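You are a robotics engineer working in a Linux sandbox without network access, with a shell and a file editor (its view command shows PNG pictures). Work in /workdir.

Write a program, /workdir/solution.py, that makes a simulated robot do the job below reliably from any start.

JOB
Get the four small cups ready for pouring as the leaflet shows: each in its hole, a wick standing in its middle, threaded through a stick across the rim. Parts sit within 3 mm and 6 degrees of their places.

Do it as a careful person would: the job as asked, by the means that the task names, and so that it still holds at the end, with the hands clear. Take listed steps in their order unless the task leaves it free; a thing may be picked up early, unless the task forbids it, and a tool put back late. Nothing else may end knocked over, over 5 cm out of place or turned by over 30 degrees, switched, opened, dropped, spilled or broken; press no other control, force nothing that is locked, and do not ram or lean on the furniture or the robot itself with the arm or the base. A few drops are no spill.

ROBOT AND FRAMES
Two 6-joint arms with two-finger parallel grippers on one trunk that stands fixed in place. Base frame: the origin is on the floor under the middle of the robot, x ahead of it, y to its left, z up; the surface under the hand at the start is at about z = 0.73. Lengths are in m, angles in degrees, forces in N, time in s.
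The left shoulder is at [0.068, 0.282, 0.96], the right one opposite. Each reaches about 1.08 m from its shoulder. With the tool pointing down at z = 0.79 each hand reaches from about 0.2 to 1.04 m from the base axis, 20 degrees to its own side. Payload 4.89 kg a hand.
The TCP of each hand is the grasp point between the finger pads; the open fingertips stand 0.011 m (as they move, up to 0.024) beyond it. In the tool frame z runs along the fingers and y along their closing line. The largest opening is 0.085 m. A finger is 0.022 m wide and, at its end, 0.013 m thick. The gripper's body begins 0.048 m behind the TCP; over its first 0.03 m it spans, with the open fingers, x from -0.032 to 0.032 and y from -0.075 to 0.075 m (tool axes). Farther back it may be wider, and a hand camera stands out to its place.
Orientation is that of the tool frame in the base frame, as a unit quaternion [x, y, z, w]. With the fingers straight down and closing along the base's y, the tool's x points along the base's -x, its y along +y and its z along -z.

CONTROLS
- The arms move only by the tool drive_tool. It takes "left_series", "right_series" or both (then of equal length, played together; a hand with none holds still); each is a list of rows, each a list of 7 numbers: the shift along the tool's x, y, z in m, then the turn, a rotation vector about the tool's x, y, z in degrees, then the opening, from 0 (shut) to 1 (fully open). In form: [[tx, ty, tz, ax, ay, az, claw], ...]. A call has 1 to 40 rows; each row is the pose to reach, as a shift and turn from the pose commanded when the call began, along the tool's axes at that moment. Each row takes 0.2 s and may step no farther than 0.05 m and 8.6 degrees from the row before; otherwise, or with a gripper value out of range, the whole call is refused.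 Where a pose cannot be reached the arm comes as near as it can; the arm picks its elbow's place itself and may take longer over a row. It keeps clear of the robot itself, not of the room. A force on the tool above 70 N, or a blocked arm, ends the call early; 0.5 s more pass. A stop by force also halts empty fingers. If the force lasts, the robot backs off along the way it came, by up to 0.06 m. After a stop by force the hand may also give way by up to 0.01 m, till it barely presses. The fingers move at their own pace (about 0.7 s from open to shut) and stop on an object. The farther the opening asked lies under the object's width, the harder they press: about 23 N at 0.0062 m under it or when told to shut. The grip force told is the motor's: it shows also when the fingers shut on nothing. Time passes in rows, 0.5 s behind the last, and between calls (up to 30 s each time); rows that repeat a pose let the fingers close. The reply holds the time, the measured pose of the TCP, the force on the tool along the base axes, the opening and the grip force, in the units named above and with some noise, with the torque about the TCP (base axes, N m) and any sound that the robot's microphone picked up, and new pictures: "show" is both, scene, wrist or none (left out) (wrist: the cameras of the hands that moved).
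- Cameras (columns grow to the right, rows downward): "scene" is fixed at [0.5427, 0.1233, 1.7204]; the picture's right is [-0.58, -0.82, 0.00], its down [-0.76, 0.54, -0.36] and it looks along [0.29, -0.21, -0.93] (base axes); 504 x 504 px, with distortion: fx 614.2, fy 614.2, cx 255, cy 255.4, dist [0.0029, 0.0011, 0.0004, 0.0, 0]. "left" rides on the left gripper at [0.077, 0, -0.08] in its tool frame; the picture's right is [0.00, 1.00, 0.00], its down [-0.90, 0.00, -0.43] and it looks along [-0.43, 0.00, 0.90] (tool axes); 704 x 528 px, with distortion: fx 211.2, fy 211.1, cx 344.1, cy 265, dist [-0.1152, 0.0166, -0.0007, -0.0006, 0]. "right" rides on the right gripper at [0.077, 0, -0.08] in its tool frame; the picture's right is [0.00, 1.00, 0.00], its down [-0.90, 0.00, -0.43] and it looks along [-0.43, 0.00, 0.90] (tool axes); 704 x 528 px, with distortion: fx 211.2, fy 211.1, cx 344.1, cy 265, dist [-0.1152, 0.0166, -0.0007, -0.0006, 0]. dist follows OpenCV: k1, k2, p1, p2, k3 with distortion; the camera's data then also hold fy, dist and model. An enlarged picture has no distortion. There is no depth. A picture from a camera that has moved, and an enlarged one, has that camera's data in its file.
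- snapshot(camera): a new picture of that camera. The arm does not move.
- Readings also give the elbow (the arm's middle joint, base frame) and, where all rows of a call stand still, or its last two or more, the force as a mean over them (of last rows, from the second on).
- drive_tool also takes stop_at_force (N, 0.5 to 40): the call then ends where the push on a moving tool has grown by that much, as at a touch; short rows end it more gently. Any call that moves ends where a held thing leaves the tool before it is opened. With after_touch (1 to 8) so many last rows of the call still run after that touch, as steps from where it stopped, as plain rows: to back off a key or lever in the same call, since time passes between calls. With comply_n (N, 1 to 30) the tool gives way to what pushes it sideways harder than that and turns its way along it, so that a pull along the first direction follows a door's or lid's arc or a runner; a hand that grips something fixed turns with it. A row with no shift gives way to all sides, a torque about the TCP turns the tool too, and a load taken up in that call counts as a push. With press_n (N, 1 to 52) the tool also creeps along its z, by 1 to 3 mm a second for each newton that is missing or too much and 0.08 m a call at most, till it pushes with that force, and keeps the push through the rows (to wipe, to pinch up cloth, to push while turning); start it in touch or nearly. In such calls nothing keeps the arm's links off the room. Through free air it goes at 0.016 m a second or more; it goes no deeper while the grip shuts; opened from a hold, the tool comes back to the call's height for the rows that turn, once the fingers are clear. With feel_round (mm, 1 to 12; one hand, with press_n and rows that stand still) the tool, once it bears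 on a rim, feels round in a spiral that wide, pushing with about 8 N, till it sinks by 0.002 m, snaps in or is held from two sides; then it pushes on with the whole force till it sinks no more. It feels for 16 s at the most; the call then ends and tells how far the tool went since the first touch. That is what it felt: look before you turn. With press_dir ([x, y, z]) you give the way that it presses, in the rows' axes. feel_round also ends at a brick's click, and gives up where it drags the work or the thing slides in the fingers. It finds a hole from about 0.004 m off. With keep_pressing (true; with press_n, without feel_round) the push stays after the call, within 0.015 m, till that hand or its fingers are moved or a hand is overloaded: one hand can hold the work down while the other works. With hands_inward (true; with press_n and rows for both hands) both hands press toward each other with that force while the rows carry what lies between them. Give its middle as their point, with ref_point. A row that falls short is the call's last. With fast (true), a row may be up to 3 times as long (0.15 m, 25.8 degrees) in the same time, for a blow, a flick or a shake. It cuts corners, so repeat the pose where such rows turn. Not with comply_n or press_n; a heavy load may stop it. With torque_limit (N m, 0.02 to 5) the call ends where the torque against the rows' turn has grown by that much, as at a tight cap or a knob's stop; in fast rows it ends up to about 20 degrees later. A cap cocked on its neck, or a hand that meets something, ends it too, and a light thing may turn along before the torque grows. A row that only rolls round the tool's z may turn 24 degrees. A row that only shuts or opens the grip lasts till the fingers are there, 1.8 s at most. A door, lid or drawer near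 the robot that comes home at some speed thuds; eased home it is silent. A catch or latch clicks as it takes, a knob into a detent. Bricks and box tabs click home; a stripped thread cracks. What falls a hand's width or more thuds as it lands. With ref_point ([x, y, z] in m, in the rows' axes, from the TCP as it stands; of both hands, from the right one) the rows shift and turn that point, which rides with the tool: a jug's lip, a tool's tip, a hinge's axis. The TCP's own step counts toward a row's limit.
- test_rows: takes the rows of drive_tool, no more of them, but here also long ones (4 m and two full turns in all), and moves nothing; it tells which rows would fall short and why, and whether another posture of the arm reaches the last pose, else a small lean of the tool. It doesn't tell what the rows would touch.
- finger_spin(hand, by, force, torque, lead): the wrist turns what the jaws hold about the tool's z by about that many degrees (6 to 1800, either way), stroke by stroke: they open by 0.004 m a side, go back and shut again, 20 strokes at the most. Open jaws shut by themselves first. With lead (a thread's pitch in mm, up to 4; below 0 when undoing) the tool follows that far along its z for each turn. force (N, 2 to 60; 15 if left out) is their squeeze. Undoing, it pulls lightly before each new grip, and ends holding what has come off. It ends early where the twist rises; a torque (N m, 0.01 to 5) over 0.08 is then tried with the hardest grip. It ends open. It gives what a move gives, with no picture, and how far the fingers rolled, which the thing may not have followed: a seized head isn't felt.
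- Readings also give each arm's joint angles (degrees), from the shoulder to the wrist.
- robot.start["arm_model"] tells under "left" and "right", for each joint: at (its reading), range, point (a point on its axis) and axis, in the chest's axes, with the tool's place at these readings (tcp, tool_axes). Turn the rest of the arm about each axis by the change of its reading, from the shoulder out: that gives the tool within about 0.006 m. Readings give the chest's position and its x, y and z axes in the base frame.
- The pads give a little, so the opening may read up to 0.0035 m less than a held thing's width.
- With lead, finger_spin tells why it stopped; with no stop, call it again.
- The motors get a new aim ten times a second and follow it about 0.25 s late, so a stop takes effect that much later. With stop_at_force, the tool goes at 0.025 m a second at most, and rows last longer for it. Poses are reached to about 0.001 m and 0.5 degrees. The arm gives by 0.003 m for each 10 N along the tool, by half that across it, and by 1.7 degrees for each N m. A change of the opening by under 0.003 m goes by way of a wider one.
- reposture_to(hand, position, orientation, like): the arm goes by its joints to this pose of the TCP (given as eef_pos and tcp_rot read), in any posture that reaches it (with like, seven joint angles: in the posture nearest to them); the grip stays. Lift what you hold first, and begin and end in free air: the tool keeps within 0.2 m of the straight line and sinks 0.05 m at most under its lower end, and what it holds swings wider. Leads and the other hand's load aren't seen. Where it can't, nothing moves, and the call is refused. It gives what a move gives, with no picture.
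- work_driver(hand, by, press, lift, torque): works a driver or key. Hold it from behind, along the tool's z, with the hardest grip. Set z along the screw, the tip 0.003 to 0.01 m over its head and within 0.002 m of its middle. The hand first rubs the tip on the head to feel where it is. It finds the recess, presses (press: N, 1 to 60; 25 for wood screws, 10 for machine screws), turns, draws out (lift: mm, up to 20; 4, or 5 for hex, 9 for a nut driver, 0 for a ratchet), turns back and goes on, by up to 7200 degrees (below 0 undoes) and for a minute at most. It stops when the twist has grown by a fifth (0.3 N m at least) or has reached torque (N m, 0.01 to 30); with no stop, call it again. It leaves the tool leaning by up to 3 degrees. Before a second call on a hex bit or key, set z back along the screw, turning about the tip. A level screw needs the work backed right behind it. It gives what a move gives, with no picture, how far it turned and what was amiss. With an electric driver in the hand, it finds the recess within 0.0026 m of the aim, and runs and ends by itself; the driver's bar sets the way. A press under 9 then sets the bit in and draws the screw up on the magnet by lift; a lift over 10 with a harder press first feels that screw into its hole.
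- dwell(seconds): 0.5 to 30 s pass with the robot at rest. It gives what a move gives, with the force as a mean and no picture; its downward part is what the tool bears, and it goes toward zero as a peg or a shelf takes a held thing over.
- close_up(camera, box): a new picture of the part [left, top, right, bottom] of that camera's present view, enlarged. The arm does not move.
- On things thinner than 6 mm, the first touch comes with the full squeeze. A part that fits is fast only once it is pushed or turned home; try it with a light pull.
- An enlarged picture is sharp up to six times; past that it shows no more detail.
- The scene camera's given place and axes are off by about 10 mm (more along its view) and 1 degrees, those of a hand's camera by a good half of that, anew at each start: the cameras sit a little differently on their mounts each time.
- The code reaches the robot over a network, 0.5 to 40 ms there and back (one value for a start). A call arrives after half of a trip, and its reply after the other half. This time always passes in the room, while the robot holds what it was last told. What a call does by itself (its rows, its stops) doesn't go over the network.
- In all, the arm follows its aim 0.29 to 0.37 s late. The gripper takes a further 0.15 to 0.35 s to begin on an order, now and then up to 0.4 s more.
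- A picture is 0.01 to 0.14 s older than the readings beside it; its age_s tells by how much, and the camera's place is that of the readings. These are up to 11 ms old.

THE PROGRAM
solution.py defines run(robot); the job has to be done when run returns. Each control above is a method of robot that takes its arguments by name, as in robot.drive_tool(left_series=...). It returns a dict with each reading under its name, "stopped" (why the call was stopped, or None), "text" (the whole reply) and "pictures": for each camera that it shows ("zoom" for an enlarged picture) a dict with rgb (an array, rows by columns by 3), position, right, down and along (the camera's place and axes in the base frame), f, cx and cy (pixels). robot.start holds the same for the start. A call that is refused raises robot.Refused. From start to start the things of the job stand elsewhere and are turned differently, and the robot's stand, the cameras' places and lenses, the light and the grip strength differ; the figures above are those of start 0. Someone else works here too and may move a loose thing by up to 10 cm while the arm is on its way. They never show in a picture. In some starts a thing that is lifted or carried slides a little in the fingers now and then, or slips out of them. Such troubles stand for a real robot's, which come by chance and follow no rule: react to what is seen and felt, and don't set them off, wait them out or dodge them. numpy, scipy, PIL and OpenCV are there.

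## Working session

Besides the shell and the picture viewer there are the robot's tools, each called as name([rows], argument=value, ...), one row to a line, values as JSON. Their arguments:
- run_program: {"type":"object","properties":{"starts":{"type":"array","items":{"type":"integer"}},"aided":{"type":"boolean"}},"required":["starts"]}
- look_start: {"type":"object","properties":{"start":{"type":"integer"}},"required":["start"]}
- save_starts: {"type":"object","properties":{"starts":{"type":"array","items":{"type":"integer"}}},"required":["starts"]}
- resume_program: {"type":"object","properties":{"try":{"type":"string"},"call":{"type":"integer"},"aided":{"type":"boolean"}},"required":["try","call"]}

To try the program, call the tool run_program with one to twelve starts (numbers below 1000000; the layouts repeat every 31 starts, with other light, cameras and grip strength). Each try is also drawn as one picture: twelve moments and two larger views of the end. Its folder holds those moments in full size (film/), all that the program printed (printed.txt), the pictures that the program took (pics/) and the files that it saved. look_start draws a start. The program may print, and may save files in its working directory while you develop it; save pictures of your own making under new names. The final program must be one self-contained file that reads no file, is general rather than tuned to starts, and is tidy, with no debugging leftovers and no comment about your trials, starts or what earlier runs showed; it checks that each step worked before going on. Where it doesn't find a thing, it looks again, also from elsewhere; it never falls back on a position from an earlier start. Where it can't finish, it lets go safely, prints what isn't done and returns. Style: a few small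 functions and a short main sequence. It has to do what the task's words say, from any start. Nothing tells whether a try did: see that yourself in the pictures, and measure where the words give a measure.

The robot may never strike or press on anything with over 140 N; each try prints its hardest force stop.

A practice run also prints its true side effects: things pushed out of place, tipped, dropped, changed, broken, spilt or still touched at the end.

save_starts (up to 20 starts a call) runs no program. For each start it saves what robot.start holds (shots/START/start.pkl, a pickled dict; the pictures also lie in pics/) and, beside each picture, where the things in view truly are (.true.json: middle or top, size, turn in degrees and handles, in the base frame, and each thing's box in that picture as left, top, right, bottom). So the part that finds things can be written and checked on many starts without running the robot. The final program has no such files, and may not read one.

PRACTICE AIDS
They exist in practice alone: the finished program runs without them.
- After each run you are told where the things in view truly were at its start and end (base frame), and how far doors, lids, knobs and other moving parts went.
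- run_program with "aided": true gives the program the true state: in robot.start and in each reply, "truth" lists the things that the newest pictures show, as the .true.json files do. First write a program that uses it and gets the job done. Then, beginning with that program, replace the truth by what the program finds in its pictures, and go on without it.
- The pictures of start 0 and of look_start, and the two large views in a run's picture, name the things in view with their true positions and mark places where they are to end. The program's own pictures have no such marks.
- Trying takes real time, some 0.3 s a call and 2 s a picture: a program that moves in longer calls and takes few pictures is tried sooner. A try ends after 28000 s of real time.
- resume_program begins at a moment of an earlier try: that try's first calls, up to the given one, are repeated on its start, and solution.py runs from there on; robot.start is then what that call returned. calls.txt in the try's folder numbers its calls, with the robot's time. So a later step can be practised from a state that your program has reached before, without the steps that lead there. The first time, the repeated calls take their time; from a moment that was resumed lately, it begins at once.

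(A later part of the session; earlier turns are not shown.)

```bash
cd /workdir && cat src/30_things.py
```

```text
# ---------------------------------------------------------------- the things

def rim_edges(points, outward, eye):
    """Level edges, with their normals across the line of sight."""
    normals = unit(np.cross(points - eye, np.cross(UP, outward)))
    return points, normals * np.sign(eye[2] - points[:, 2:])


def tube_edges(points, tangents, radius, eye):
    """Both flanks of a round tube."""
    normals = unit(np.cross(points - eye, tangents))
    return np.r_[points + radius * normals, points - radius * normals], np.r_[normals, -normals]


def rounded_outline(half_x, half_y, radius, z, spacing):
    """Points along a level rectangle with round corners, and the outward direction at each."""
    corners, outward = ring(radius, z, 4 * max(int(radius / spacing * 1.6), 1))
    parts = [(corners + np.sign(outward) * [half_x - radius, half_y - radius, 0], outward)]
    for (x, y), length, out in (((1, 0), half_y, half_x), ((0, 1), half_x, half_y)):
        along = np.arange(radius - length + spacing / 2, length - radius, spacing)[:, None]
        for normal in np.array([[x, y, 0.0], [-x, -y, 0.0]]):
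            parts.append((along * [y, x, 0] + out * normal + z * UP, np.ones_like(along) * normal))
    return joined(*parts)


def joined(*parts):
    return tuple(map(np.concatenate, zip(*parts)))


def chosen(part, keep):
    return part[0][keep], part[1][keep]


def faces(part, eye):
    """Which points of an outline have their outer side towards the eye."""
    return np.sum((eye - part[0]) * part[1], axis=1) > 0


def outside(excess):
    """The signed distance to a solid, given how far points exceed each of its half sizes."""
    return np.linalg.norm(np.maximum(excess, 0), axis=-1) + np.minimum(excess.max(axis=-1), 0)


def box_distance(points, half_x, half_y, low, high):
    return outside(np.abs(points - UP * (low + high) / 2) - [half_x, half_y, (high - low) / 2])


def cone_distance(points, low_radius, high_radius, height):
    radius = np.interp(points[:, 2], [0, height], [low_radius, high_radius])
    return outside(np.c_[np.hypot(*points[:, :2].T) - radius, np.abs(points[:, 2] - height / 2) - height / 2])


Grip = namedtuple("Grip", "tool opening squeeze cost")
ALL_ROUND = yaws(0, 360, 15)


def both_ways(*angles):
    return sorted({sign * angle for angle in angles for sign in (1, -1)}, key=abs)


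def pivot(height, angle):
    """A turn about the closing line of fingers that hold a thing at a height."""
    return shift(z=height) @ turn(y=angle) @ shift(z=-height)


def tip_grip(point, swing, opening, squeeze, cost, pose=np.eye(4)):
    """A grip that brings the lowest part of the fingertips to a point, for a thing at a pose."""
    tool = tool_frame(0, swing)
    lowest = np.array([0.011 * np.sign(swing), 0, fingertip(opening)])
    return Grip(inverse(pose) @ placed(tool, point - apply(tool, lowest)), opening, squeeze, cost)


class Thing:
    """A rigid thing. In its own frame it has edges(eye), distance(points) and points on its hull.

    A loose thing also has grips, the spins that leave it looking the same, the attitudes in which it rests,
    the jolts by which it may have shifted, the rise of its place over the bottom of a hole, and the heights over
    its place (stops) at which it is looked at, at which it is aimed for the last time, and down to which it is lowered.
    """
    tint, slack, held_slack = None, FREE, (0.01, 0.01, 0.01, 0.1, 0.1, 0.1)
    doubtful, plain, jolts = 0.4, 0.62, [np.eye(4)]

    def __init__(self, pose=None):
        self.pose, self.examined = pose, False

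    @property
    def position(self):
        return self.pose[:3, 3]

    @property
    def body(self):
        return apply(self.pose, self.hull)

    @property
    def middle(self):
        return self.body.mean(axis=0)

    def clearance(self, points):
        return self.distance((points - self.position) @ self.pose[:3, :3])

    def overlaps(self, points):
        """Whether it shares any ground with the hull of some points, as seen from above."""
        hulls = [cv2.convexHull(np.float32(1000 * corners[:, :2])) for corners in (self.body, points)]
        return cv2.intersectConvexConvex(*hulls)[0] > 0


class Holder(Thing):
    """The origin is the middle of its top; the row of holes runs along y."""
    name, tint, slack = "holder", (1.0, -0.8, 0.0), LEVEL
    half, height, hole_radius, hole_depth = (0.043, 0.168), 0.028, 0.0271, 0.0199
    holes = [shift(y=0.083 * k) for k in (1.5, 0.5, -0.5, -1.5)]
    hull = block(*half, -height, 0)

    def edges(self, eye):
        border = rounded_outline(*self.half, 0.012, 0, 0.006)
        points, outward = ring(self.hole_radius)
        holes = [(apply(hole, points), -outward) for hole in self.holes]
        return rim_edges(*joined(chosen(border, ~faces(border, eye)), *holes), eye)

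    def distance(self, points):
        return box_distance(points, *self.half, -self.height, 0)


class Board(Thing):
    """The origin is the middle of its top; it carries two rails."""
    name, tint = "board", (-1.0, 0.0, 1.0)
    half, height = (0.105, 0.305), 0.009
    rails = [shift(0, -0.213), shift(0, -0.267)]
    rail_size = (0.088, 0.003, 0, 0.012)

    def edges(self, eye):
        return rim_edges(*rounded_outline(self.half[0] - 0.001, self.half[1] - 0.001, 0.012, 0, 0.008), eye)

    def distance(self, points):
        return np.min([box_distance(points, *self.half, -self.height, 0)]
                      + [box_distance(points - rail[:3, 3], *self.rail_size) for rail in self.rails], axis=0)


class Leaflet(Thing):
    """The origin is the middle of its lower edge; it leans back towards x."""
    name, tint = "leaflet", (-0.3, 0.0, 1.0)
    half_width, length, lean = 0.21, 0.31, turn(y=30)
    hull = apply(lean, block(0.002, half_width, 0, length))

    def edges(self, eye):
        along, upward = np.linspace(-self.half_width, self.half_width, 50), np.linspace(0, 0.09, 15)
        points = np.r_[np.outer(along, [0, 1, 0]), np.outer(upward, UP) + [0, self.half_width, 0],
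                       np.outer(upward, UP) - [0, self.half_width, 0]]
        tangents = np.repeat([[0, -1, 0], [0, 0, -1], [0, 0, 1]], [50, 15, 15], axis=0)
        points = apply(self.lean, points)
        return points, unit(np.cross(points - eye, apply(self.lean, tangents)))

    def distance(self, points):
        points = apply(inverse(self.lean), points) - [0.06, 0, 0]
        return box_distance(points, 0.06, self.half_width, -0.06, self.length)


class Cup(Thing):
    """The origin is the middle of its foot; z points to the mouth."""
    height, foot_radius, wall_radius, rim_radius, bead, floor = 0.062, 0.0225, 0.0287, 0.0297, 0.0011, 0.005
    hull = np.r_[ring(foot_radius, 0, 16)[0], ring(rim_radius + bead, height, 16)[0]]
    spins, rise, stops, tolerance = ALL_ROUND, 0.0, (0.03, 0.005, -0.003), 0.002
    firm_width, narrowing = 0.0577, 1.0
    jolts = [pivot(0.062, angle) @ shift(z=slide) for angle in both_ways(0, 10, 22, 40) for slide in both_ways(0, 0.008)]
    attitudes = [np.eye(4)] + [yaw @ turn(y=84) for yaw in yaws(0, 360, 30)]
    grips = [Grip(shift(z=0.062) @ tool_frame(0, swing), 0.073, 0.054, abs(swing) / 30)
             for swing in both_ways(0, 10, 20, 30)]
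    grips += [Grip(shift(z=0.056) @ tool_frame(0, swing), 0.076, 0.0535, abs(swing) / 30)
              for swing in both_ways(38, 45, 60, 75, 90, 105, 115)]
    grips += [Grip(shift(z=height) @ tool_frame(0, swing), opening, squeeze, cost)
              for height, opening, squeeze, cost in ((0.04, 0.076, 0.051, 3), (0.02, 0.068, 0.0475, 3.8))
              for swing in both_ways(90, 105, 112, 120, 135)]
    grips += [Grip(shift(0.025, 0, 0.031) @ turn(y=-90) @ turn(z=side) @ turn(y=swing), 0.078, 0.0585, 4)
              for side in (90, -90) for swing in (0, 7.5)]

    def __init__(self, colour, pose=None):
        super().__init__(pose)
        self.colour, self.name = colour, colour + " cup"

    def outer_wall(self, eye):
        """The wall's two flanks, and which points of a ring lie on the side that is seen."""
        slope = (self.wall_radius - self.foot_radius) / self.height
        spread = np.arccos(np.clip((self.foot_radius + slope * eye[2]) / np.hypot(*eye[:2]), -1, 1))
        angles = np.repeat(np.arctan2(eye[1], eye[0]) + spread * np.array([-1, 1]), 14)
        outward, z = np.c_[np.cos(angles), np.sin(angles), 0 * angles], np.tile(np.linspace(0.002, 0.056, 14), 2)
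        flanks = outward * (self.foot_radius + slope * z[:, None]) + np.outer(z, UP), unit(outward - slope * UP)
        return chosen(flanks, np.full(28, 0.3 < spread < 2.8)), ring(1)[1] @ unit(eye * [1, 1, 0]) > np.cos(spread)

    def through_mouth(self, points, eye):
        """How far from the axis the lines of sight to points pass the mouth."""
        if eye[2] <= self.height:
            return np.full(len(points), np.inf)
        crossing = points + (eye - points) * (self.height - points[:, 2:]) / (eye[2] - points[:, 2:])
        return np.hypot(*crossing[:, :2].T)

    def edges(self, eye):
        flanks, front = self.outer_wall(eye)
        wall = joined(flanks, chosen(rim_edges(*ring(self.foot_radius), eye), front | (eye[2] < 0)))
        points, outward = ring(self.rim_radius, self.height - self.bead)
        rim = tube_edges(points, np.cross(UP, outward), self.bead, eye)
        points, normals = joined(chosen(wall, self.through_mouth(wall[0], eye) > self.rim_radius + 2 * self.bead),
                                 chosen(rim, np.tile(front | (eye[2] > self.height), 2)))
        return points * [1, self.narrowing, 1], normals

    def distance(self, points):
        return cone_distance(points, self.foot_radius, self.rim_radius + self.bead / 2, self.height)

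    @property
    def mouth(self):
        return apply(self.pose, ring(self.rim_radius - self.bead, self.height)[0])


class CupPaint(Cup):
    """The coloured part of a cup alone."""
    tint = (1.0,)

    def edges(self, eye):
        flanks, front = self.outer_wall(eye)
        foot = rim_edges(*ring(self.foot_radius), eye)
        lip = rim_edges(*ring(self.rim_radius, self.height - 2 * self.bead), eye)
        return joined(flanks, chosen((foot[0], foot[1] * -np.sign(foot[1][:, 2:])), front),
                      chosen((lip[0], lip[1] * np.sign(lip[1][:, 2:])), front))


class Wick(Thing):
    """The origin is the middle of its tab's underside; z runs along the stem."""
    name, slack, held_slack = "wick", (0.01, 0.01, 0.002, 0.1, 0.1, 0.1), (0.001, 0.001, 0.001, 0.03, 0.03, 0.03)
    length, radius, tab_radius = 0.09, 0.00125, 0.0088
    hull = np.r_[ring(tab_radius, 0, 8)[0], ring(radius, length / 2, 4)[0], ring(radius, length, 4)[0]]
    spins, rise, stops, tolerance = ALL_ROUND, Cup.floor, (0.066, 0.004, -0.007), 0.0018
    attitudes = [np.eye(4)] + [yaw @ turn(y=94.8) for yaw in yaws(0, 360, 30)]
    jolts = [pivot(0.075, angle) @ shift(z=-slide)
             for angle in both_ways(0, 3, 6, 10, 14, 19, 25) for slide in (0, 0.005, 0.01, 0.015, 0.02)]
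    grips = [Grip(shift(z=0.09) @ tool_frame(0, swing), 0.018, 0.0, abs(swing) / 30)
             for swing in (0, 10, -10, 20, 28, 36)]
    grips += [tip_grip(np.array([along, 0, 0.0003]), swing, 0.013, 0.0, 2 + 10 * along, shift(z=0.0088) @ turn(y=94.8))
              for along in (0.074, 0.05, 0.035) for swing in (-57, -49, -41, -20, 0)]
    grips += [tip_grip(np.array([0.019, 0, 0.004]), swing, 0.011, 0.0, 4, shift(z=0.0088) @ turn(y=94.8))
              for swing in both_ways(0, 15, 30)]

    def edges(self, eye):
        stem = tube_edges(np.outer(np.linspace(0.008, self.length - 0.002, 36), UP), UP, self.radius, eye)
        sight = unit(self.length * UP - eye)
        onward = np.tile(unit(UP - sight[2] * sight), (4, 1))
        tip = (self.length - self.radius) * UP + self.radius * onward, onward
        return joined(stem, tip, rim_edges(*ring(self.tab_radius, 0.0005, 32), eye))

    def distance(self, points):
        return np.minimum(cone_distance(points, self.radius, self.radius, self.length),
                          cone_distance(points, self.tab_radius, self.tab_radius, 0.001))


class Tab(Wick):
    """The foot of a wick alone."""

    def edges(self, eye):
        return rim_edges(*ring(self.tab_radius, 0.0005, 32), eye)


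class Stick(Thing):
    """The origin is the middle of its hole; x runs along it and z is up."""
    name, doubtful, plain, drags = "stick", 0.5, 0.75, 0
    half, thickness, hole_radius = (0.0503, 0.009), 0.003, 0.0026
    hull = np.r_[rounded_outline(*half, half[1], -thickness / 2, 0.005)[0],
                 rounded_outline(*half, half[1], thickness / 2, 0.005)[0]]
    top = rounded_outline(*half, half[1], thickness / 2, 0.0025)
    spins, rise, stops, tolerance = [np.eye(4), turn(z=180)], Cup.height + thickness / 2, (0.046, 0.037, 0.0), 0.0026
    jolts = [shift(x=slide) @ turn(y=angle)
             for angle in both_ways(0, 14) for slide in both_ways(0, 0.006, 0.012, 0.018, 0.025)]
    attitudes = [turn(z=yaw) for yaw in (0, 30, -30, 60, -60, 90)]
    grips = [tip_grip(np.array([along, 0, -depth]), swing, opening, 0.012,
                      abs(swing) / 20 + abs(along) / 0.025 + (0.004 - depth) * 100 + (0.028 - opening) * 60)
             for along in both_ways(0, 0.01, 0.02, 0.03, 0.038) for swing in both_ways(0, 8, 16, 24, 32)
             for depth in (0.004, 0.0015) for opening in (0.028, 0.023)]
    presses = [tip_grip(np.array([across, 0, 0.0015]), swing, 0.04, 0.04, 0)
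               for swing in both_ways(0, 12, 24) for across in both_ways(0, 0.003, 0.006)]

    def edges(self, eye):
        points, outward = ring(self.hole_radius, self.thickness / 2, 20)
        return rim_edges(*joined(self.top, (points, -outward)), eye)

    def distance(self, points):
        return box_distance(points, *self.half, -self.thickness / 2, self.thickness / 2)


class LitStick(Stick):
    """A stick that lies in the light, and so is paler than what is round it."""
    tint = (1.0, 0.0, 0.0)
```

```bash
cd /workdir && cat src/40_find.py src/50_bench.py
```

```text
# ---------------------------------------------------------------- finding the things

CUP_HUES = {"orange": (29, 11, 0.64), "green": (84, 19, 0.42), "blue": (192, 22, 0.42), "yellow": (51, 11, 0.45)}


def best_fit(thing, starts, views, reach, enough=1.0, **options):
    """Of the fits from several starts the one with the most evidence, as (supported share, pose)."""
    most, best = -np.inf, (0.0, None)
    for start in starts:
        pose = fit(thing, start, views, reach, **options)
        share, count = support(thing, pose, views)
        evidence = (share - 0.3) * max(count, 40)
        if evidence > most:
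            most, best = evidence, (share, pose)
        if best[0] > enough:
            break
    return best


def coincide(thing, other):
    return type(thing) is type(other) and np.mean(other.clearance(thing.body) < 0.005) > 0.3


def distinct(kind, candidates, least):
    """Things at the well supported poses among (support, pose) pairs; no two fill the same room."""
    things = []
    for share, pose in sorted(candidates, key=lambda pair: -pair[0]):
        thing = kind(pose)
        if share > least and not any(coincide(thing, other) for other in things):
            things.append(thing)
    return things


def painted(view, colour):
    """The view with an image of how much each pixel looks like the paint of a cup."""
    middle, spread, least = CUP_HUES[colour]
    hue, saturation, value = cv2.split(cv2.cvtColor(view.image, cv2.COLOR_RGB2HSV))
    likeness = np.exp(-((hue - middle) / spread) ** 4) * np.clip((saturation - least) / 0.16 + 0.5, 0, 1)
    return view.with_image(cv2.GaussianBlur(likeness * (value > 0.15), (0, 0), 1.0))


def find_cup(colour, views, area):
    """The cup of a colour, standing or lying, in a list that is empty if it is not seen."""
    paints, area = [painted(view, colour) for view in views], area.raised(Cup.height / 2)
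    plans = [cv2.GaussianBlur(area.resample(view, view.image), (0, 0), 0.012 / area.step) for view in paints]
    attitudes = Cup.attitudes + [turn(y=180)]
    for cell, position in area.peaks(sum(plans), 3, 0.04):
        telling = np.argsort([-plan[cell] for plan in plans])[:5]
        starts = [shift(*position) @ attitude @ shift(z=-Cup.height / 2) for attitude in attitudes]
        share, pose = best_fit(CupPaint(colour), starts, [paints[k] for k in telling], 0.012, 0.65, finest=0.001)
        if share > 0.22:
            return [Cup(colour, fit(Cup(colour), pose, [views[k] for k in telling], 0.001))]
    return []


def check_guess(thing, guess, view, views, found, rises):
    """The fits in all views that a guess from one view leads to at several heights, unless it is among those found."""
    share, guess = best_fit(thing, [guess], [view], 0.003, finest=0.001, slack=LEVEL)
    known = any(other > 0.5 and np.linalg.norm(np.subtract(*view.pixels(np.array([pose, guess])[:, :3, 3])))
                < 0.008 / view.pixel_size(guess[:3, 3]) for other, pose in found)
    starts = [placed(guess, view.onto_level(guess[:3, 3], guess[2, 3] + rise)) for rise in rises]
    return [] if share < 0.35 or known else [best_fit(thing, starts, views, 0.003, 0.65)]


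def find_sticks(views, area, known):
    """The known sticks and those that lie low, lean on the board's edge, or lie on the holder or its cups."""
    def sticks(least):
        return [stick for stick in distinct(Stick, found, least) if stick.body[:, 2].min() > area.centre[2] - 0.005]

    found = [(1.0, stick.pose) for stick in known]
    level, rolled = yaws(-90, 90, 5), [yaw @ turn(x=35) for yaw in yaws(0, 360, 6)]
    for attitudes, rise, spread in ((level, 0.01, 0.01), (rolled, 0.01, 0.01), (level, 0.06, 0.02)):
        for view in views:
            if len(sticks(0.68 if view is not views[0] else 0.55)) >= len(Holder.holes):
                return sticks(0.55)
            for guess in match_outline(view, LitStick(), area.raised(rise), attitudes, 5):
                found += check_guess(LitStick(), guess, view, views, found, (0.0, -spread, spread))
    return sticks(0.55)


def stem_likeness(view, points, direction):
    """How much a two-dimensional array of points looks like parts of thin stems that run in a direction."""
    across = 2.2 * Wick.radius * unit(np.cross(points - view.eye, direction))
    left, middle, right = (view.colours(view.pixels(points + side * across)) for side in (-1, 0, 1))
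    return saturated(np.sqrt(np.maximum(np.mean((middle - left) * (middle - right), axis=2), 0))) * view.sees(points)


def find_wicks(views, area):
    """The wicks that stand on the table or the board."""
    wick, rises, shown = Wick(), np.linspace(0.015, Wick.length - 0.003, 16), 0
    for view in views:
        pixels = np.dstack(np.meshgrid(*map(np.arange, view.clear.shape[::-1])))
        image = np.float32(stem_likeness(view, view.points_at(pixels, area.centre[2] + wick.length / 2), UP))
        shown += np.sqrt(np.mean([area.resample(view, image, rise) for rise in rises], axis=0))
    looks = sum(area.resample(view, np.float32(view.clear), wick.length / 2) for view in views)
    candidates = [best_fit(wick, [shift(*position + rise * UP) for rise in (Board.height, 0)], views, 0.001, 0.55,
                           slack=(0.01, 0.01, 0.001, 0.03, 0.03, 0.03))
                  for _, position in area.peaks(shown / (looks + 1), 28, 0.012)]
    return distinct(Wick, candidates, 0.45)


def thin_lines(view, z, count=24):
    """The straight lines in a view that look most like stems, each as two points on a level plane."""
    grey = np.uint8(np.clip(150 * view.image.mean(axis=2), 0, 255))
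    lines = view.points_at(cv2.createLineSegmentDetector().detect(grey)[0].reshape(-1, 2, 2), z)
    across = Wick.radius * unit(np.cross(lines - view.eye, np.diff(lines, axis=1)))
    lines = np.r_[lines + across, lines - across]
    spans = np.diff(lines, axis=1)
    likeness = stem_likeness(view, np.linspace(lines[:, 0], lines[:, 1], 16, axis=1), spans).mean(axis=1)
    lengths = np.linalg.norm(spans[:, 0], axis=1)
    return lines[np.argsort(-likeness ** 2 * np.minimum(lengths, 0.04) * (lengths < 0.13))[:count]]


def guess_fallen_wicks(views, area, known, count=20):
    """Likely poses of wicks in any attitude, from thin lines that two views share; a few poses for each line."""
    lines, stems = [thin_lines(view, area.centre[2] + 0.03) for view in views], []
    for (view, own), (other, others) in itertools.combinations(zip(views, lines), 2):
        normals, sights = np.cross(others[:, 0] - other.eye, others[:, 1] - other.eye), own - view.eye
        with np.errstate(all="ignore"):
            depths = normals @ (other.eye - view.eye) / (sights @ normals.T)
        stems.append((view.eye + sights[:, None] * depths.transpose(0, 2, 1)[..., None]).reshape(-1, 2, 3))
    stems = np.concatenate(stems)
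    stems = stems[np.all(np.abs(stems - area.centre - 0.06 * UP) < [*area.half, 0.065], axis=(1, 2))]
    for thing in known:
        stems = stems[thing.clearance(stems.mean(axis=1)) > 0.005]
    ways = unit(np.diff(stems, axis=1))
    points = stems.mean(axis=1, keepdims=True) + ways * np.arange(-0.1, 0.1, 0.002)[:, None]
    likeness = sum(stem_likeness(view, points, ways) for view in views) / (sum(view.sees(points) for view in views) + 1)
    scores = cv2.filter2D(likeness, -1, np.repeat([[-1.5, 0, 1, 0, -1.5]], [8, 4, 41, 4, 8], axis=1))
    guesses = []
    for best in np.argsort(-scores.max(axis=1)):
        middle = points[best, scores[best].argmax()]
        if len(guesses) < count and all(np.linalg.norm(middle - other) > 0.008 for other, _ in guesses):
            guesses.append((middle, ways[best, 0]))
    return [[shift(*middle) @ pointing(sign * way) @ shift(z=slide - Wick.length / 2)
             for sign in (1, -1) for slide in (0, -0.008, 0.008)] for middle, way in guesses]


def find_level(thing, lookouts, views, area, reach, slack=LEVEL):
    """The best supported pose of a big thing that stands level in an area, as (support, pose)."""
    starts = [pose for view in lookouts for pose in match_outline(view, thing, area, yaws(-45, 46, 2), 2)]
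    return best_fit(thing, starts, views, reach, slack=slack)


# ---------------------------------------------------------------- the bench

KINDS = (Cup, Wick, Stick)
CUP_ORDER = ("orange", "green", "blue", "yellow")
SURFACE_AT_START = 0.73
FREE_AIR = 0.127
ROOM_TO_THE_RIGHT = 0.64
SEARCH_SPOTS = ((0.76, 0.0), (0.7, 0.12), (0.8, -0.12), (0.62, -0.05), (0.85, 0.2))
SWEEP_OFFSETS = ((0, 0), (-0.11, 0.02), (0.04, 0.05), (-0.05, -0.06))


class Bench:
    """What is known of the table and the things on it. A station holds the things that are settled at one hole."""

    def __init__(self, robot):
        self.hands = [Hand(robot, side) for side in ("left", "right")]
        self.holder, self.board, self.leaflet = Holder(), Board(), Leaflet()
        self.loose, self.stations = [], [{} for _ in CUP_ORDER]
        self.at_work, self.sweep_offsets, self.failed_grips = None, itertools.cycle(SWEEP_OFFSETS), []

    @property
    def table(self):
        return SURFACE_AT_START if self.holder.pose is None else self.holder.position[2] - Holder.height - Board.height

    @property
    def things(self):
        return self.loose + [thing for station in self.stations for thing in station.values()]

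    def lacking(self, kind):
        """The stations that still lack a kind of thing."""
        return [index for index, station in enumerate(self.stations) if kind not in station]

    def place_for(self, kind, index):
        """Where a kind of thing belongs at a station, given what stands there already."""
        place = self.holder.pose @ Holder.holes[index] @ shift(z=kind.rise - Holder.hole_depth)
        if kind is Wick:
            place[:2, 3] = (place[:2, 3] + self.stations[index][Cup].position[:2]) / 2
        if kind is Stick:
            place[:2, 3] = apply(self.stations[index][Wick].pose, Wick.length * UP)[:2]
        return place

    def near(self, index):
        """The loose things at a station."""
        return [thing for thing in self.loose if apart(shift(*thing.middle), self.place_for(Cup, index)) < 0.03]

    def missing(self, kind):
        """How many things of a kind are not accounted for."""
        return len(self.stations) - sum(isinstance(thing, kind) for thing in self.things)

    def grips(self, thing):
        """The grips for a thing, cheapest first; each failure makes a grip dearer, so that another is tried."""
        return sorted((grip._replace(cost=grip.cost + 0.5 * sum(grip.tool is other.tool for other in self.failed_grips))
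                       for grip in thing.grips), key=lambda grip: grip.cost)

    def over_ground(self, points):
        return min(points[:, 2].min() - self.table, self.board.clearance(points).min())

    def room(self, tool, width, spared):
        """How much room the gripper has at a pose and on its way out of it. Fingertips may graze the ground."""
        points = apply(tool, gripper_points(width))
        ground = min(self.over_ground(points + 0.004 * UP), 0.004 + 4 * self.over_ground(points))
        swept = (points + np.outer([0, 0.012, 0.03, 0.06], way_out(tool))[:, None]).reshape(-1, 3)
        swept = swept[swept[:, 2] < self.table + FREE_AIR]
        near = [thing for thing in self.things if thing not in spared and apart(thing.pose, tool) < 0.2]
        return min(ground, self.leaflet.clearance(points).min() - 0.004,
                   *(thing.clearance(swept).min(initial=1.0) for thing in [self.holder, *near]))

    def raised(self, tool, outline, direction=None):
        """A tool pose drawn back until an outline that rides on it hangs in the free air above all things."""
        direction = way_out(tool) if direction is None else direction
        lack = self.table + FREE_AIR - (outline @ tool[2, :3] + tool[2, 3]).min()
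        return shift(*direction * max(lack, 0) / direction[2]) @ tool

    def leaflet_gap(self, hand, tool):
        return 1.0 if self.leaflet.pose is None else self.leaflet.clearance(apply(tool, hand.outline)).min()

    def withdraw(self, hand, direction=None):
        """Take a hand up into the free air, gently at first."""
        direction = way_out(hand.commanded) if direction is None else direction
        top = self.raised(hand.commanded, hand.outline, direction)
        way = straight_way(hand.commanded, top, 0.008)
        hand.move(*way[:6], top)

    def travel(self, hand, goal, width=None):
        """Take a hand through the free air to a pose, once the other hand is out of the way."""
        if self.at_work not in (None, hand):
            self.park(self.at_work)
        self.at_work, start = hand, self.raised(hand.commanded, hand.outline)
        way = [self.raised(pose, hand.outline, UP) for pose in straight_way(start, goal, 0.038)]
        way = [shift(x=-1.3 * max(0.015 - self.leaflet_gap(hand, pose), 0)) @ pose for pose in way[:-1]]
        hand.move(start, *way, goal, width=width)

    def park(self, hand):
        self.at_work = None
        self.travel(hand, shift(0.47, hand.sign * 0.34, 1.02) @ tool_frame())
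        self.at_work = None

    def go_and_look(self, hand, target, distance, points, yaw=0.0, pitch=0.0):
        """A view of points from a pose that shows a target clear of the fingers, swung forward as need be."""
        for swing in np.arange(pitch, 50, 4):
            tool = tool_frame(yaw, swing)
            sight = (tool @ turn(y=-12))[:3, 2]
            tool = placed(tool, target - distance * sight - (tool @ CAMERA_MOUNT)[:3, 3])
            tool = self.raised(tool, hand.outline, -sight)
            if hand.reaches(tool) and self.leaflet_gap(hand, tool) > 0.015:
                self.travel(hand, tool)
                return hand.photograph(points)
        raise Setback(f"the {hand.side} hand finds no place to look from")

    def screened(self, view, thing):
        """The view without what other things hide of a thing."""
        view = copy.copy(view)
        if view.hand.load not in (None, thing):
            view.hide(apply(view.tool @ view.hand.load_in_tool, view.hand.load.hull), 0.002)
        for other in self.things:
            if isinstance(other, Wick) or other is thing:
                continue
            if isinstance(other, Stick):
                view.hide(other.body - 0.003 * UP, 0.002)
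            elif other.clearance(thing.middle[None])[0] < 0:
                view.hide(other.body, 0.0005, other.mouth)
            elif thing is self.holder or (np.linalg.norm(other.middle - view.eye)
                                          < np.linalg.norm(thing.middle - view.eye)):
                view.hide(other.body, 0.001)
        return view


# ---------------------------------------------------------------- looking round

def find_holder(bench, hand, spot):
    """Look for the holder about a spot on the table."""
    area = Area((*spot, SURFACE_AT_START + Board.height + Holder.height), (0.2, 0.35), 0.002)
    view = bench.go_and_look(hand, area.centre, 0.36, area.centre + block(0.16, 0.32, 0, 0))
    starts = match_outline(view, bench.holder, area, yaws(-90, 90, 3), 3)
    share, pose = best_fit(bench.holder, starts, [view], 0.006, slack=(0.02, 0.02, 0.02, 0.03, 0.03, 0.3))
    if share < 0.3:
        raise Setback("the holder is not seen")
    bench.holder.pose = shift(*view.onto_level(pose[:3, 3], area.centre[2])) @ turn(z=heading(pose[:3, 0]))
    bench.hands[1].wall = bench.holder.position[1] - ROOM_TO_THE_RIGHT


def calibrate_camera(bench, hand):
    """Calibrate a hand's camera on the holder, seen from several sides."""
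    holder, target = bench.holder, bench.holder.position + [0, hand.sign * 0.04, 0]
    frame = target + block(0.06, 0.15, 0, 0)
    views = [bench.go_and_look(hand, target, distance, frame, hand.sign * yaw, pitch)
             for distance, yaw, pitch in ((0.22, -60, 10), (0.22, 0, 30), (0.22, 45, -10), (0.33, 0, 0))]
    pose = calibrate(hand, holder, views)
    hand.calibrated = support(holder, pose, views)[0] > 0.4
    if not hand.calibrated:
        hand.mount_error = np.eye(4)
        raise Setback(f"the {hand.side} camera could not be calibrated")
    holder.pose = pose


def get_bearings(bench):
    """Find the holder and calibrate both cameras on it; start over from elsewhere if that fails."""
    bench.park(bench.hands[1])
    for spot in SEARCH_SPOTS:
        try:
            find_holder(bench, bench.hands[0], spot)
            for hand in bench.hands:
                calibrate_camera(bench, hand)
            return
        except Setback as setback:
            print(f"Looking again: {setback}.")
    raise Setback("the holder was not found")


def sweep(bench, hand, offset):
    """Six views of the hand's half of the table: from above on the way out, slanting ones on the way back."""
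    middle, views = np.r_[bench.holder.position[:2] + np.multiply(offset, [1, hand.sign]), bench.table], []
    for ahead, pitch, order in ((0.06, 0, 1), (0.16, 26, -1)):
        for aside in (0.05, 0.2, 0.35)[::order]:
            target = middle + [ahead, hand.sign * aside, 0]
            views.append(bench.go_and_look(hand, target, 0.31, target + block(0.19, 0.2, 0, 0), 0, pitch))
    return views


def find_fixtures(bench, views, area):
    """Find the board and the leaflet in the views of a sweep, and tell whether both are known."""
    for thing, lookouts, rise in ((bench.board, views[:6:3], Board.height), (bench.leaflet, views[8::3], 0.003)):
        if thing.pose is None:
            share, pose = find_level(thing, lookouts, views, area.raised(rise), 0.004)
            thing.pose = pose if share > 0.25 else None
    return bench.board.pose is not None and bench.leaflet.pose is not None


def find_fallen_wicks(bench, views, area):
    """The wicks that have come to rest in any attitude. The print of the leaflet is left out of account."""
    views, found = [copy.copy(view) for view in views], []
    for view in views:
        view.hide(bench.leaflet.body, 0.004)
    for starts in guess_fallen_wicks(views, area, [thing for thing in bench.things if not isinstance(thing, Cup)]):
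        wick = Wick(starts[0])
        screened = [bench.screened(view, wick) for view in views]
        share, pose = best_fit(wick, starts, screened, 0.003)
        if share > 0.57 and support(Tab(), pose, screened)[0] > 0.3 and pose[2, 3] < bench.holder.position[2] + 0.012:
            found.append((share, pose))
    return distinct(Wick, found, 0)


def take_stock(bench, views, area):
    """Add to the loose things what the views of a sweep show of those that are missing."""
    for colour in CUP_ORDER:
        if not any(isinstance(thing, Cup) and thing.colour == colour for thing in bench.things):
            admit(bench, find_cup(colour, views, area))
    if bench.missing(Stick):
        admit(bench, find_sticks(views, area, [thing for thing in bench.things if isinstance(thing, Stick)]))
    if bench.missing(Wick):
        admit(bench, find_wicks(views, area))
    if bench.missing(Wick):
        admit(bench, find_fallen_wicks(bench, views, area))


def admit(bench, things):
    """Add things that a sweep shows, unless they are known already. A wick is so thin that it takes a close look."""
    for thing in things:
        if bench.missing(type(thing)) and not any(coincide(thing, other) for other in bench.things):
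            bench.loose.append(thing)
            let_rest(bench, thing)
            if isinstance(thing, Wick):
                try:
                    examine(bench, min(bench.hands, key=lambda hand: -hand.sign * thing.position[1]), thing)
                except Setback:
                    bench.loose.remove(thing)


def survey(bench):
    """Check the stations and find all other things anew; look again from elsewhere while something is missing."""
    bench.loose = [thing for index in range(len(CUP_ORDER)) for thing in bench.near(index)]
    for index, station in enumerate(bench.stations):
        if station or bench.near(index):
            inspect(bench, bench.at_work, index)
    area = Area(np.r_[bench.holder.position[:2] + [0.09, -0.09], bench.table], (0.24, 0.5), 0.001)
    for offset in itertools.islice(bench.sweep_offsets, 3):
        hands = sorted(bench.hands, key=lambda hand: hand is not bench.at_work)
        first, second = (sweep(bench, hand, offset) for hand in hands)
        views = first[:3] + second[:3] + first[3:] + second[3:]
        if find_fixtures(bench, views, area):
            take_stock(bench, views, area)
            if not any(map(bench.missing, KINDS)):
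                return
    if bench.board.pose is None or bench.leaflet.pose is None:
        raise Setback("the board or the leaflet was not found")


def let_rest(bench, thing):
    """Take out of a measured pose the small tilt and gap that a thing at rest on the ground cannot have."""
    axis = thing.pose[:3, 2]
    if angle_between(axis, UP) < 3:
        thing.pose = shift(*thing.position) @ turn(z=heading(thing.pose[:3, 0]))
    elif thing.spins is ALL_ROUND:
        thing.pose = shift(*thing.position) @ pointing(axis)
    gap = bench.over_ground(thing.body)
    if abs(gap) < 0.003:
        thing.pose = shift(z=-gap) @ thing.pose


def surroundings(points, margin):
    return (points[:, None] + block(margin, margin, 0, 0)).reshape(-1, 3)


def look_closely(bench, hand, points, yaw=None, pitch=8.0):
    """Two near views of some points, from their left and from their right."""
    middle = points.mean(axis=0)
    yaw = hand.facing(middle) if yaw is None else yaw
    across = 0.04 * turn(z=yaw)[:3, 1]
    nearer = 1 if (hand.pose[:3, 3] - middle) @ across > 0 else -1
    return [bench.go_and_look(hand, middle + side * across, 0.19, surroundings(points, 0.02), yaw, pitch)
            for side in (nearer, -nearer)]


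def measure(bench, thing, views, starts, slack):
    """The best fit of a thing to what the views show of it, as (support, pose)."""
    return best_fit(thing, starts, [bench.screened(view, thing) for view in views], 0.003, thing.plain, slack=slack)


def relocate(bench, thing, views, slack, jolts=(np.eye(4),)):
    """Measure a thing that is about where it was believed to be, and tell whether it is there."""
    share, pose = measure(bench, thing, views, thing.pose @ np.array(jolts), slack)
    if share > thing.doubtful:
        thing.pose = pose
    return share > thing.doubtful


def examine(bench, hand, thing):
    """Measure a loose thing from near by."""
    if not relocate(bench, thing, look_closely(bench, hand, thing.body), thing.slack, thing.jolts):
        raise Setback(f"the {thing.name} is not where it was")
    let_rest(bench, thing)
    thing.examined = True


def relocate_at(bench, thing, views, seat):
    """Measure a thing at a station: level at its proper height, unless another pose fits the views far better."""
    level = shift(*thing.position[:2], seat[2, 3] + thing.rise) @ turn(z=heading(thing.pose[:3, 0]))
    share, pose = measure(bench, thing, views, [level], LEVEL)
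    if share < thing.plain:
        other = measure(bench, thing, views, thing.pose @ np.array(thing.jolts), thing.slack)
        share, pose = other if other[0] > share + 0.08 else (share, pose)
    if share > thing.doubtful:
        thing.pose = pose
    return share > thing.doubtful


def sits_right(bench, thing, index, tolerance):
    """Whether a measured thing is in its place at a station."""
    station, seat = bench.stations[index], bench.place_for(Cup, index)
    if KINDS.index(type(thing)) != len(station) or isinstance(thing, Cup) and thing.colour != CUP_ORDER[index]:
        return False
    if isinstance(thing, Stick):
        skew = min(angle_between(thing.pose[:3, 0], sign * seat[:3, 0]) for sign in (1, -1))
    else:
        skew = angle_between(thing.pose[:3, 2], UP)
    centres = (seat, station[Cup].pose) if isinstance(thing, Wick) else (seat,)
    return (skew < 4.5 and abs(thing.position[2] - seat[2, 3] - thing.rise) < 0.003
            and all(apart(shift(*thing.middle), centre) < tolerance for centre in centres))


def inspect(bench, hand, index):
    """Measure all that is at a station, and tell whether all was seen. What sits right there is settled."""
    station, seat = bench.stations[index], bench.place_for(Cup, index)
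    views = look_closely(bench, hand, apply(seat, block(0.035, 0.035, 0.02, 0.08)), pitch=0)
    if not relocate(bench, bench.holder, views, LEVEL):
        raise Setback("the holder is not where it was")
    settled = list(station.values())
    bench.loose += settled
    station.clear()
    present = sorted(bench.near(index), key=lambda thing: KINDS.index(type(thing)))
    for thing in sorted(present, key=lambda thing: not isinstance(thing, Stick)):
        thing.examined = relocate_at(bench, thing, views, seat)
        if not thing.examined:
            bench.loose.remove(thing)
    for thing in present:
        if thing.examined and sits_right(bench, thing, index, 0.0029 if thing in settled else thing.tolerance):
            bench.loose.remove(thing)
            station[type(thing)] = thing
    return all(thing.examined for thing in present)
```

```bash
cd /workdir && cat src/60_plan.py src/70_do.py
```

```text
# ---------------------------------------------------------------- planning

Carry = namedtuple("Carry", "hand thing grip start goal station cost")
Drag = namedtuple("Drag", "hand thing grip start end goal")


def leeway(bench, hand, thing, pose, grip):
    """How much room a hand has when it holds a thing at a pose with a grip; none if that is out of its reach."""
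    tool, outline = pose @ grip.tool, np.r_[gripper_points(grip.opening), apply(inverse(grip.tool), thing.hull)]
    if not (hand.reaches(tool) and hand.reaches(bench.raised(tool, outline))):
        return 0.0
    underlay = [other for other in bench.things if isinstance(thing, Stick) and isinstance(other, Cup)
                and other.overlaps(apply(pose, thing.hull)) and pose[2, 3] > other.body[:, 2].max() - 0.002]
    return bench.room(tool, grip.opening, [thing, *underlay])


def stance(bench, hand, thing, pose, grip):
    """The best spin of a thing at a pose for a hand to hold it with a grip, as (cost, spun pose)."""
    options = []
    for spin in thing.spins:
        tool = pose @ spin @ grip.tool
        if tool[2, 2] < -0.5 and abs(tool[2, 1]) < 0.4:
            options.append((abs(yaw_and_lean(tool)[0] - hand.facing(tool[:3, 3])) / 150, pose @ spin))
    best = np.inf, None
    for twist, spun in sorted(options, key=lambda option: option[0]):
        room = leeway(bench, hand, thing, spun, grip) if twist + 0.7 < best[0] else 0.0
        if room > 0.0008 and twist + 0.003 / room < best[0]:
            best = twist + 0.003 / room, spun
    return best


def direct_plan(bench, thing, goal, station=None, limit=9.0):
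    """The cheapest way to carry a thing to a goal in one grip, or None."""
    best = None
    for grip in bench.grips(thing):
        for hand in bench.hands:
            if grip.cost + 1.5 < limit:
                start_cost, start = stance(bench, hand, thing, thing.pose, grip)
                goal_cost, end = stance(bench, hand, thing, goal, grip) if start is not None else (np.inf, None)
                if grip.cost + start_cost + goal_cost < limit:
                    limit = grip.cost + start_cost + goal_cost
                    best = Carry(hand, thing, grip, start, end, station, limit)
    return best


def is_free(bench, thing, pose, margin):
    """Whether a thing at a pose keeps a margin from the holder and from all other things."""
    body = apply(pose, thing.hull)
    return all(other.clearance(body).min() > margin and not other.overlaps(body)
               for other in [bench.holder, *bench.things] if other is not thing)


def resting_places(bench, thing):
    """Free poses on the board, or on the strip of table before it, in which a thing rests; upright and near first."""
    poses = []
    for (x, level), y in itertools.product(((0.055, 0), (-0.14, -Board.height)), np.arange(-0.15, 0.26, 0.08)):
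        for attitude in thing.attitudes:
            hull = apply(attitude, thing.hull)
            offset = [x, y, level] - np.r_[hull.mean(axis=0)[:2], hull[:, 2].min()]
            if level == 0 or attitude is thing.attitudes[0] and np.ptp(hull[:, 0]) < 0.065:
                poses.append(bench.board.pose @ shift(*offset) @ attitude)
    return sorted((pose for pose in poses if is_free(bench, thing, pose, 0.012)),
                  key=lambda pose: apart(pose, thing.pose) - pose[2, 2])


def holds_at(bench, thing, pose, count=8):
    """The best few ways for each hand to hold a thing at a pose, as (cost, hand, grip, spun pose)."""
    found = []
    for grip in bench.grips(thing):
        for hand in bench.hands:
            if sum(option[1] is hand for option in found) < count:
                cost, spun = stance(bench, hand, thing, pose, grip)
                found += [(grip.cost + cost, hand, grip, spun)] if spun is not None else []
    return sorted(found, key=lambda option: option[0])


def relay_plan(bench, thing, goal):
    """The cheapest way to put a thing down where a new grip can take it to the goal, or None."""
    firsts, seconds, best = holds_at(bench, thing, thing.pose), holds_at(bench, thing, goal), None
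    for rest in resting_places(bench, thing) if firsts and seconds else []:
        onward = next((cost + more for cost, hand, grip, _ in seconds
                       for more in [stance(bench, hand, thing, rest, grip)[0]] if more < np.inf), np.inf)
        for cost, hand, grip, start in firsts:
            if cost + onward + 0.7 < (best.cost if best else np.inf):
                more, end = stance(bench, hand, thing, rest, grip)
                total = cost + more + onward + apart(rest, thing.pose) + apart(rest, goal)
                if total < (best.cost if best else np.inf):
                    best = Carry(hand, thing, grip, start, end, None, total)
    return best


def slide(bench, stick, length, twist, angle):
    """The poses of a stick that is drawn flat along the ground and off the board's edge, or None if it is blocked."""
    level = min(bench.table, bench.board.position[2], key=lambda z: abs(z - stick.body[:, 2].min()))
    flat = shift(*stick.position[:2], level + Stick.thickness / 2) @ turn(z=heading(stick.pose[:3, 0]))
    poses = [flat @ shift(*length * part * turn(z=angle)[:3, 0]) @ turn(z=twist * part) for part in np.linspace(0, 1, 7)]
    overlaps = [np.sum(bench.board.clearance(apply(pose, Stick.hull) + 0.001 * UP) < 0) for pose in poses]
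    if overlaps[-1] or np.any(np.diff(overlaps) > 0) or not all(is_free(bench, stick, at, 0.002) for at in poses[2:]):
        return None
    return [shift(z=Board.height * (overlap > 0)) @ pose for pose, overlap in zip(poses, overlaps)]


def drag_plan(bench, stick):
    """A way to draw a stick aside under the fingertips to where it lies flat and can be gripped, or None."""
    easy_grips = [grip for grip in stick.grips if grip.cost < 2.5][::2]
    for motion in itertools.product((0.025, 0.045, 0.07), (0, 30, -30), (90, -90, 45, -45, 135, -135, 0, 180)):
        poses = slide(bench, stick, *motion)
        if poses and any(leeway(bench, hand, stick, poses[-1] @ spin, grip) > 0.003
                         for grip, hand, spin in itertools.product(easy_grips, bench.hands, stick.spins)):
            for press, hand, spin in itertools.product(stick.presses, bench.hands[::-1], stick.spins):
                tools = [pose @ spin @ turn(z=90) @ press.tool for pose in poses]
                if abs(yaw_and_lean(tools[0])[0] - hand.facing(stick.position)) < 100 and all(
                        hand.reaches(tool) and bench.room(tool, press.opening, [stick]) > 0.0015 for tool in tools):
                    start = shift(z=(poses[-1] - poses[0])[2, 3]) @ tools[0]
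                    return Drag(hand, stick, press, start, tools[-1], poses[-1])
    return None


def clearing_plan(bench, thing):
    """A way to put a thing well aside, or None."""
    rests = [rest for rest in resting_places(bench, thing) if apart(rest, thing.pose) > 0.12 and rest[2, 2] > 0.9]
    return next(filter(None, (direct_plan(bench, thing, rest) for rest in rests[:6])), None)


def candidates(bench, kind):
    """The loose things of a kind, each with a station that it is meant for; one at a station stays there."""
    things = [thing for thing in bench.loose if isinstance(thing, kind)]
    if kind is Cup:
        return [(thing, CUP_ORDER.index(thing.colour)) for thing in things]
    places = {index: bench.place_for(kind, index) for index in bench.lacking(kind)}
    near = [(thing, index) for thing in things for index in places if apart(thing.pose, places[index]) < 0.03]
    farthest = max(places, key=lambda index: sum(apart(places[index], thing.pose) for thing in things))
    return near or [(thing, farthest) for thing in things]


def in_the_way(bench, thing, index):
    """The loose things that lie over a thing or at its place."""
    place = apply(bench.place_for(Cup, index), Cup.hull)
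    return [other for other in bench.loose if other is not thing
            and (other.overlaps(place) or other.overlaps(thing.body) and other.middle[2] > thing.middle[2])]


def next_plan(bench, kind):
    """The best next move towards placing the things of a kind, or None."""
    pairs = sorted(candidates(bench, kind), key=lambda pair: not pair[0].examined)
    free = [(thing, bench.place_for(kind, index), index) for thing, index in pairs
            if not in_the_way(bench, thing, index)]
    best = None
    for thing, goal, index in free:
        best = direct_plan(bench, thing, goal, index, best.cost - 0.4 if best else 9.0) or best
    if best and kind is Stick and best.thing.drags < 2 and leeway(bench, best.hand, best.thing, best.start,
                                                                  best.grip) < 0.002:
        best = drag_plan(bench, best.thing) or best
    blockers = [other for pair in pairs for other in in_the_way(bench, *pair)]
    blockers += [other for other in bench.loose for thing, _, _ in free if 0 < apart(other.pose, thing.pose) < 0.09]
    detours = itertools.chain((relay_plan(bench, thing, goal) for thing, goal, _ in free),
                              (drag_plan(bench, thing) for thing, _, _ in free if kind is Stick),
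                              (clearing_plan(bench, other) for other in blockers))
    return best or next(filter(None, detours), None)


# ---------------------------------------------------------------- handling

def approach(bench, hand, thing, tool, width):
    """Bring the fingers just short of a pose at a thing, and tell whether the thing has kept its place."""
    near, before = shift(*0.026 * way_out(tool)) @ tool, thing.body
    bench.travel(hand, bench.raised(tool, gripper_points(width)), width)
    if hand.feel_towards(near):
        raise Setback(f"the way to the {thing.name} is blocked")
    if not relocate(bench, thing, [hand.photograph(surroundings(before, 0.008))], LEVEL):
        raise Setback(f"the {thing.name} is not where it was")
    thing.examined = thing.clearance(before).max() < 0.0028
    return thing.examined


def pick(bench, plan):
    """Grip a thing and lift it; tell whether it was still there to be gripped."""
    hand, thing, grip = plan.hand, plan.thing, plan.grip
    tool = plan.start @ grip.tool
    out = way_out(tool)
    if not approach(bench, hand, thing, tool, grip.opening):
        return False
    hand.settle(shift(*0.026 * out) @ tool, np.eye(4), 0.001)
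    on_ground = bench.over_ground(apply(tool, hand.outline)) < 0.0015
    if hand.feel_towards(shift(*0.004 * out) @ tool) or (
            hand.feel_towards(shift(*-0.003 * on_ground * out) @ tool, 0.001) and hand.pose[2, 3] > tool[2, 3] + 0.002):
        raise Setback(f"the fingers met something beside the {thing.name}")
    hand.close_to(grip.squeeze, 10 if isinstance(thing, Cup) else 1)
    if not hand.pinches():
        hand.set_width(grip.opening)
        raise Setback(f"the fingers missed the {thing.name}")
    in_tool = inverse(hand.pose) @ plan.start
    hand.load, hand.load_in_tool, hand.grip = thing, shift(y=(inverse(grip.tool) - in_tool)[1, 3]) @ in_tool, grip
    bench.loose.remove(thing)
    bench.withdraw(hand, UP if bench.holder.overlaps(thing.body) else out)
    return True


def check_load(bench, hand, points=np.zeros((0, 3))):
    """Measure how the held thing sits in the fingers, in a view that also takes in the points."""
    thing = hand.load
    thing.pose = hand.pose @ hand.load_in_tool
    if isinstance(thing, Cup):
        thing.narrowing = np.clip(hand.width / thing.firm_width, 0.935, 1.0)
    view = hand.photograph(np.r_[surroundings(thing.body, 0.008), points])
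    if not (relocate(bench, thing, [view], thing.held_slack, thing.jolts) and hand.pinches()):
        raise Setback(f"the {thing.name} is not in the fingers as it was")
    hand.load_in_tool = inverse(view.tool) @ thing.pose
    hand.grip = hand.grip._replace(tool=inverse(hand.load_in_tool))
    return view


def aim(bench, hand, goal, index):
    """Measure the held thing and, at a station, its place in one view; gives the tool's pose for the goal."""
    thing = hand.load
    if index is None or isinstance(thing, Stick):
        check_load(bench, hand)
    else:
        base = bench.stations[index].get(Cup, bench.holder)
        view = check_load(bench, hand, apply(bench.place_for(Cup, index), block(0.04, 0.05, 0.02, 0.02)))
        relocate(bench, base, [view], UPRIGHT)
        goal = placed(goal, bench.place_for(type(thing), index)[:3, 3])
    tool = goal @ hand.grip.tool
    if isinstance(thing, Stick):
        overhang = apply(goal, Stick.hull)[:, 2].min() - apply(tool, hand.outline)[:, 2].min()
        tool = shift(z=overhang + 0.0005) @ tool
    elif bench.room(tool, hand.grip.opening, [thing]) <= 0:
        raise Setback(f"the {thing.name} has slid too far in the fingers")
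    return tool


def put(bench, hand, goal, index=None):
    """Set the held thing down at a goal, which may be its place at a station."""
    thing = hand.load
    entry, last_stop, deepest = (shift(z=height) for height in thing.stops)
    check_load(bench, hand)
    if isinstance(thing, Stick) and index is not None:
        wick, (yaw, lean) = bench.stations[index][Wick], yaw_and_lean(goal @ hand.grip.tool)
        if not relocate(bench, wick, look_closely(bench, hand, wick.body, yaw, max(-lean[1], 0)), wick.slack):
            raise Setback("a wick no longer stands in its cup")
        goal = placed(goal, bench.place_for(Stick, index)[:3, 3])
    tool = goal @ hand.grip.tool
    bench.travel(hand, bench.raised(entry @ tool, hand.outline, UP))
    for _ in range(4):
        if hand.feel_towards(entry @ tool):
            raise Setback(f"the way down for the {thing.name} is blocked")
        tool = aim(bench, hand, goal, index)
        if np.abs(rotation_vector(inverse(hand.pose) @ tool)).max() > 2 or apart(hand.pose, tool) > 0.003:
            continue
        if not hand.feel_towards(last_stop @ tool):
            hand.settle(last_stop @ tool, hand.load_in_tool, 0.0005)
            hand.feel_towards(deepest @ tool, 0.0015)
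        if hand.pose[2, 3] < tool[2, 3] + 0.012:
            return release(bench, hand)
        hand.move(placed(hand.pose, np.r_[hand.pose[:2, 3], (entry @ tool)[2, 3]]))
    raise Setback(f"the {thing.name} does not go into its place")


def release(bench, hand):
    thing, hand.load = hand.load, None
    thing.pose, thing.narrowing, thing.examined = hand.pose @ hand.load_in_tool, 1.0, False
    bench.loose.append(thing)
    hand.set_width(hand.grip.opening)
    bench.withdraw(hand)


def carry(bench, plan):
    """Take a thing to its goal, and look how it sits if that is at a station."""
    try:
        if not pick(bench, plan):
            return
        put(bench, plan.hand, plan.goal, plan.station)
    except Setback:
        bench.failed_grips.append(plan.grip)
        raise
    if plan.station is not None and not inspect(bench, plan.hand, plan.station):
        raise Setback("a thing is gone from its station")


def drag(bench, plan):
    """Press a stick down with the fingertips and draw it along."""
    hand, stick = plan.hand, plan.thing
    if approach(bench, hand, stick, plan.start, plan.grip.opening):
        if not hand.feel_towards(shift(z=-0.004) @ plan.start, 0.002):
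            raise Setback("the fingertips missed the stick")
        end = shift(z=(hand.commanded - plan.start)[2, 3]) @ plan.end
        hand.follow([end], 0.0013, press_n=4.0, press_dir=(-hand.commanded[2, :3]).tolist())
        stick.pose, stick.examined, stick.drags = plan.goal, False, stick.drags + 1
    bench.withdraw(hand)


def let_go(bench):
    """Bring the hands into free air, after setting down in a free place what they hold."""
    for hand in bench.hands:
        bench.withdraw(hand, UP if hand.load else None)
        if hand.load is not None and hand.pinches():
            hand.load.pose = hand.pose @ hand.load_in_tool
            for rest in resting_places(bench, hand.load):
                spun = stance(bench, hand, hand.load, rest, hand.grip)[1]
                if spun is not None:
                    bench.travel(hand, bench.raised(spun @ hand.grip.tool, hand.outline, UP))
                    hand.feel_towards(shift(z=-0.005) @ spun @ hand.grip.tool)
                    release(bench, hand)
                    break
        if hand.load is not None:
            hand.load = None
            hand.set_width(hand.grip.opening)


# ---------------------------------------------------------------- the job

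MOST_SETBACKS, MOST_MOVES = 12, 100


def advance(bench, kind):
    """Make one move towards placing the things of a kind."""
    plan = next_plan(bench, kind)
    if plan is None:
        raise Setback(f"no {kind.__name__.lower()} is found that can be taken")
    if not plan.thing.examined:
        examine(bench, plan.hand, plan.thing)
    elif isinstance(plan, Drag):
        drag(bench, plan)
    else:
        carry(bench, plan)


def work(bench):
    """Place all cups, then all wicks, then all sticks, until a last look finds every station right."""
    setbacks, informed = 0, False
    for _ in range(MOST_MOVES):
        try:
            if not informed:
                let_go(bench)
                survey(bench)
                informed = True
            if not bench.lacking(Stick) and not all(inspect(bench, bench.at_work, k) for k in range(len(CUP_ORDER))):
                raise Setback("a thing is gone from its station")
            kind = next((kind for kind in KINDS if bench.lacking(kind)), None)
            if kind is None:
                return
            advance(bench, kind)
        except Setback as setback:
            setbacks, informed = setbacks + 1, False
            if setbacks > MOST_SETBACKS:
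                raise
            print(f"Looking again: {setback}.")
    raise Setback("too many moves were needed")


def finish(bench):
    """Let go, take the hands away and tell what is not done."""
    for step in (let_go, *(functools.partial(Bench.park, hand=hand) for hand in bench.hands)):
        try:
            step(bench)
        except Setback as setback:
            print(f"While clearing the hands: {setback}.")
    for colour, station in zip(CUP_ORDER, bench.stations):
        for kind in KINDS:
            if kind not in station:
                print(f"Not done: the {kind.__name__.lower()} at the {colour} cup's hole.")


def run(robot):
    bench = Bench(robot)
    try:
        get_bearings(bench)
        work(bench)
    except Setback as setback:
        print(f"Giving up: {setback}.")
    finish(bench)
```

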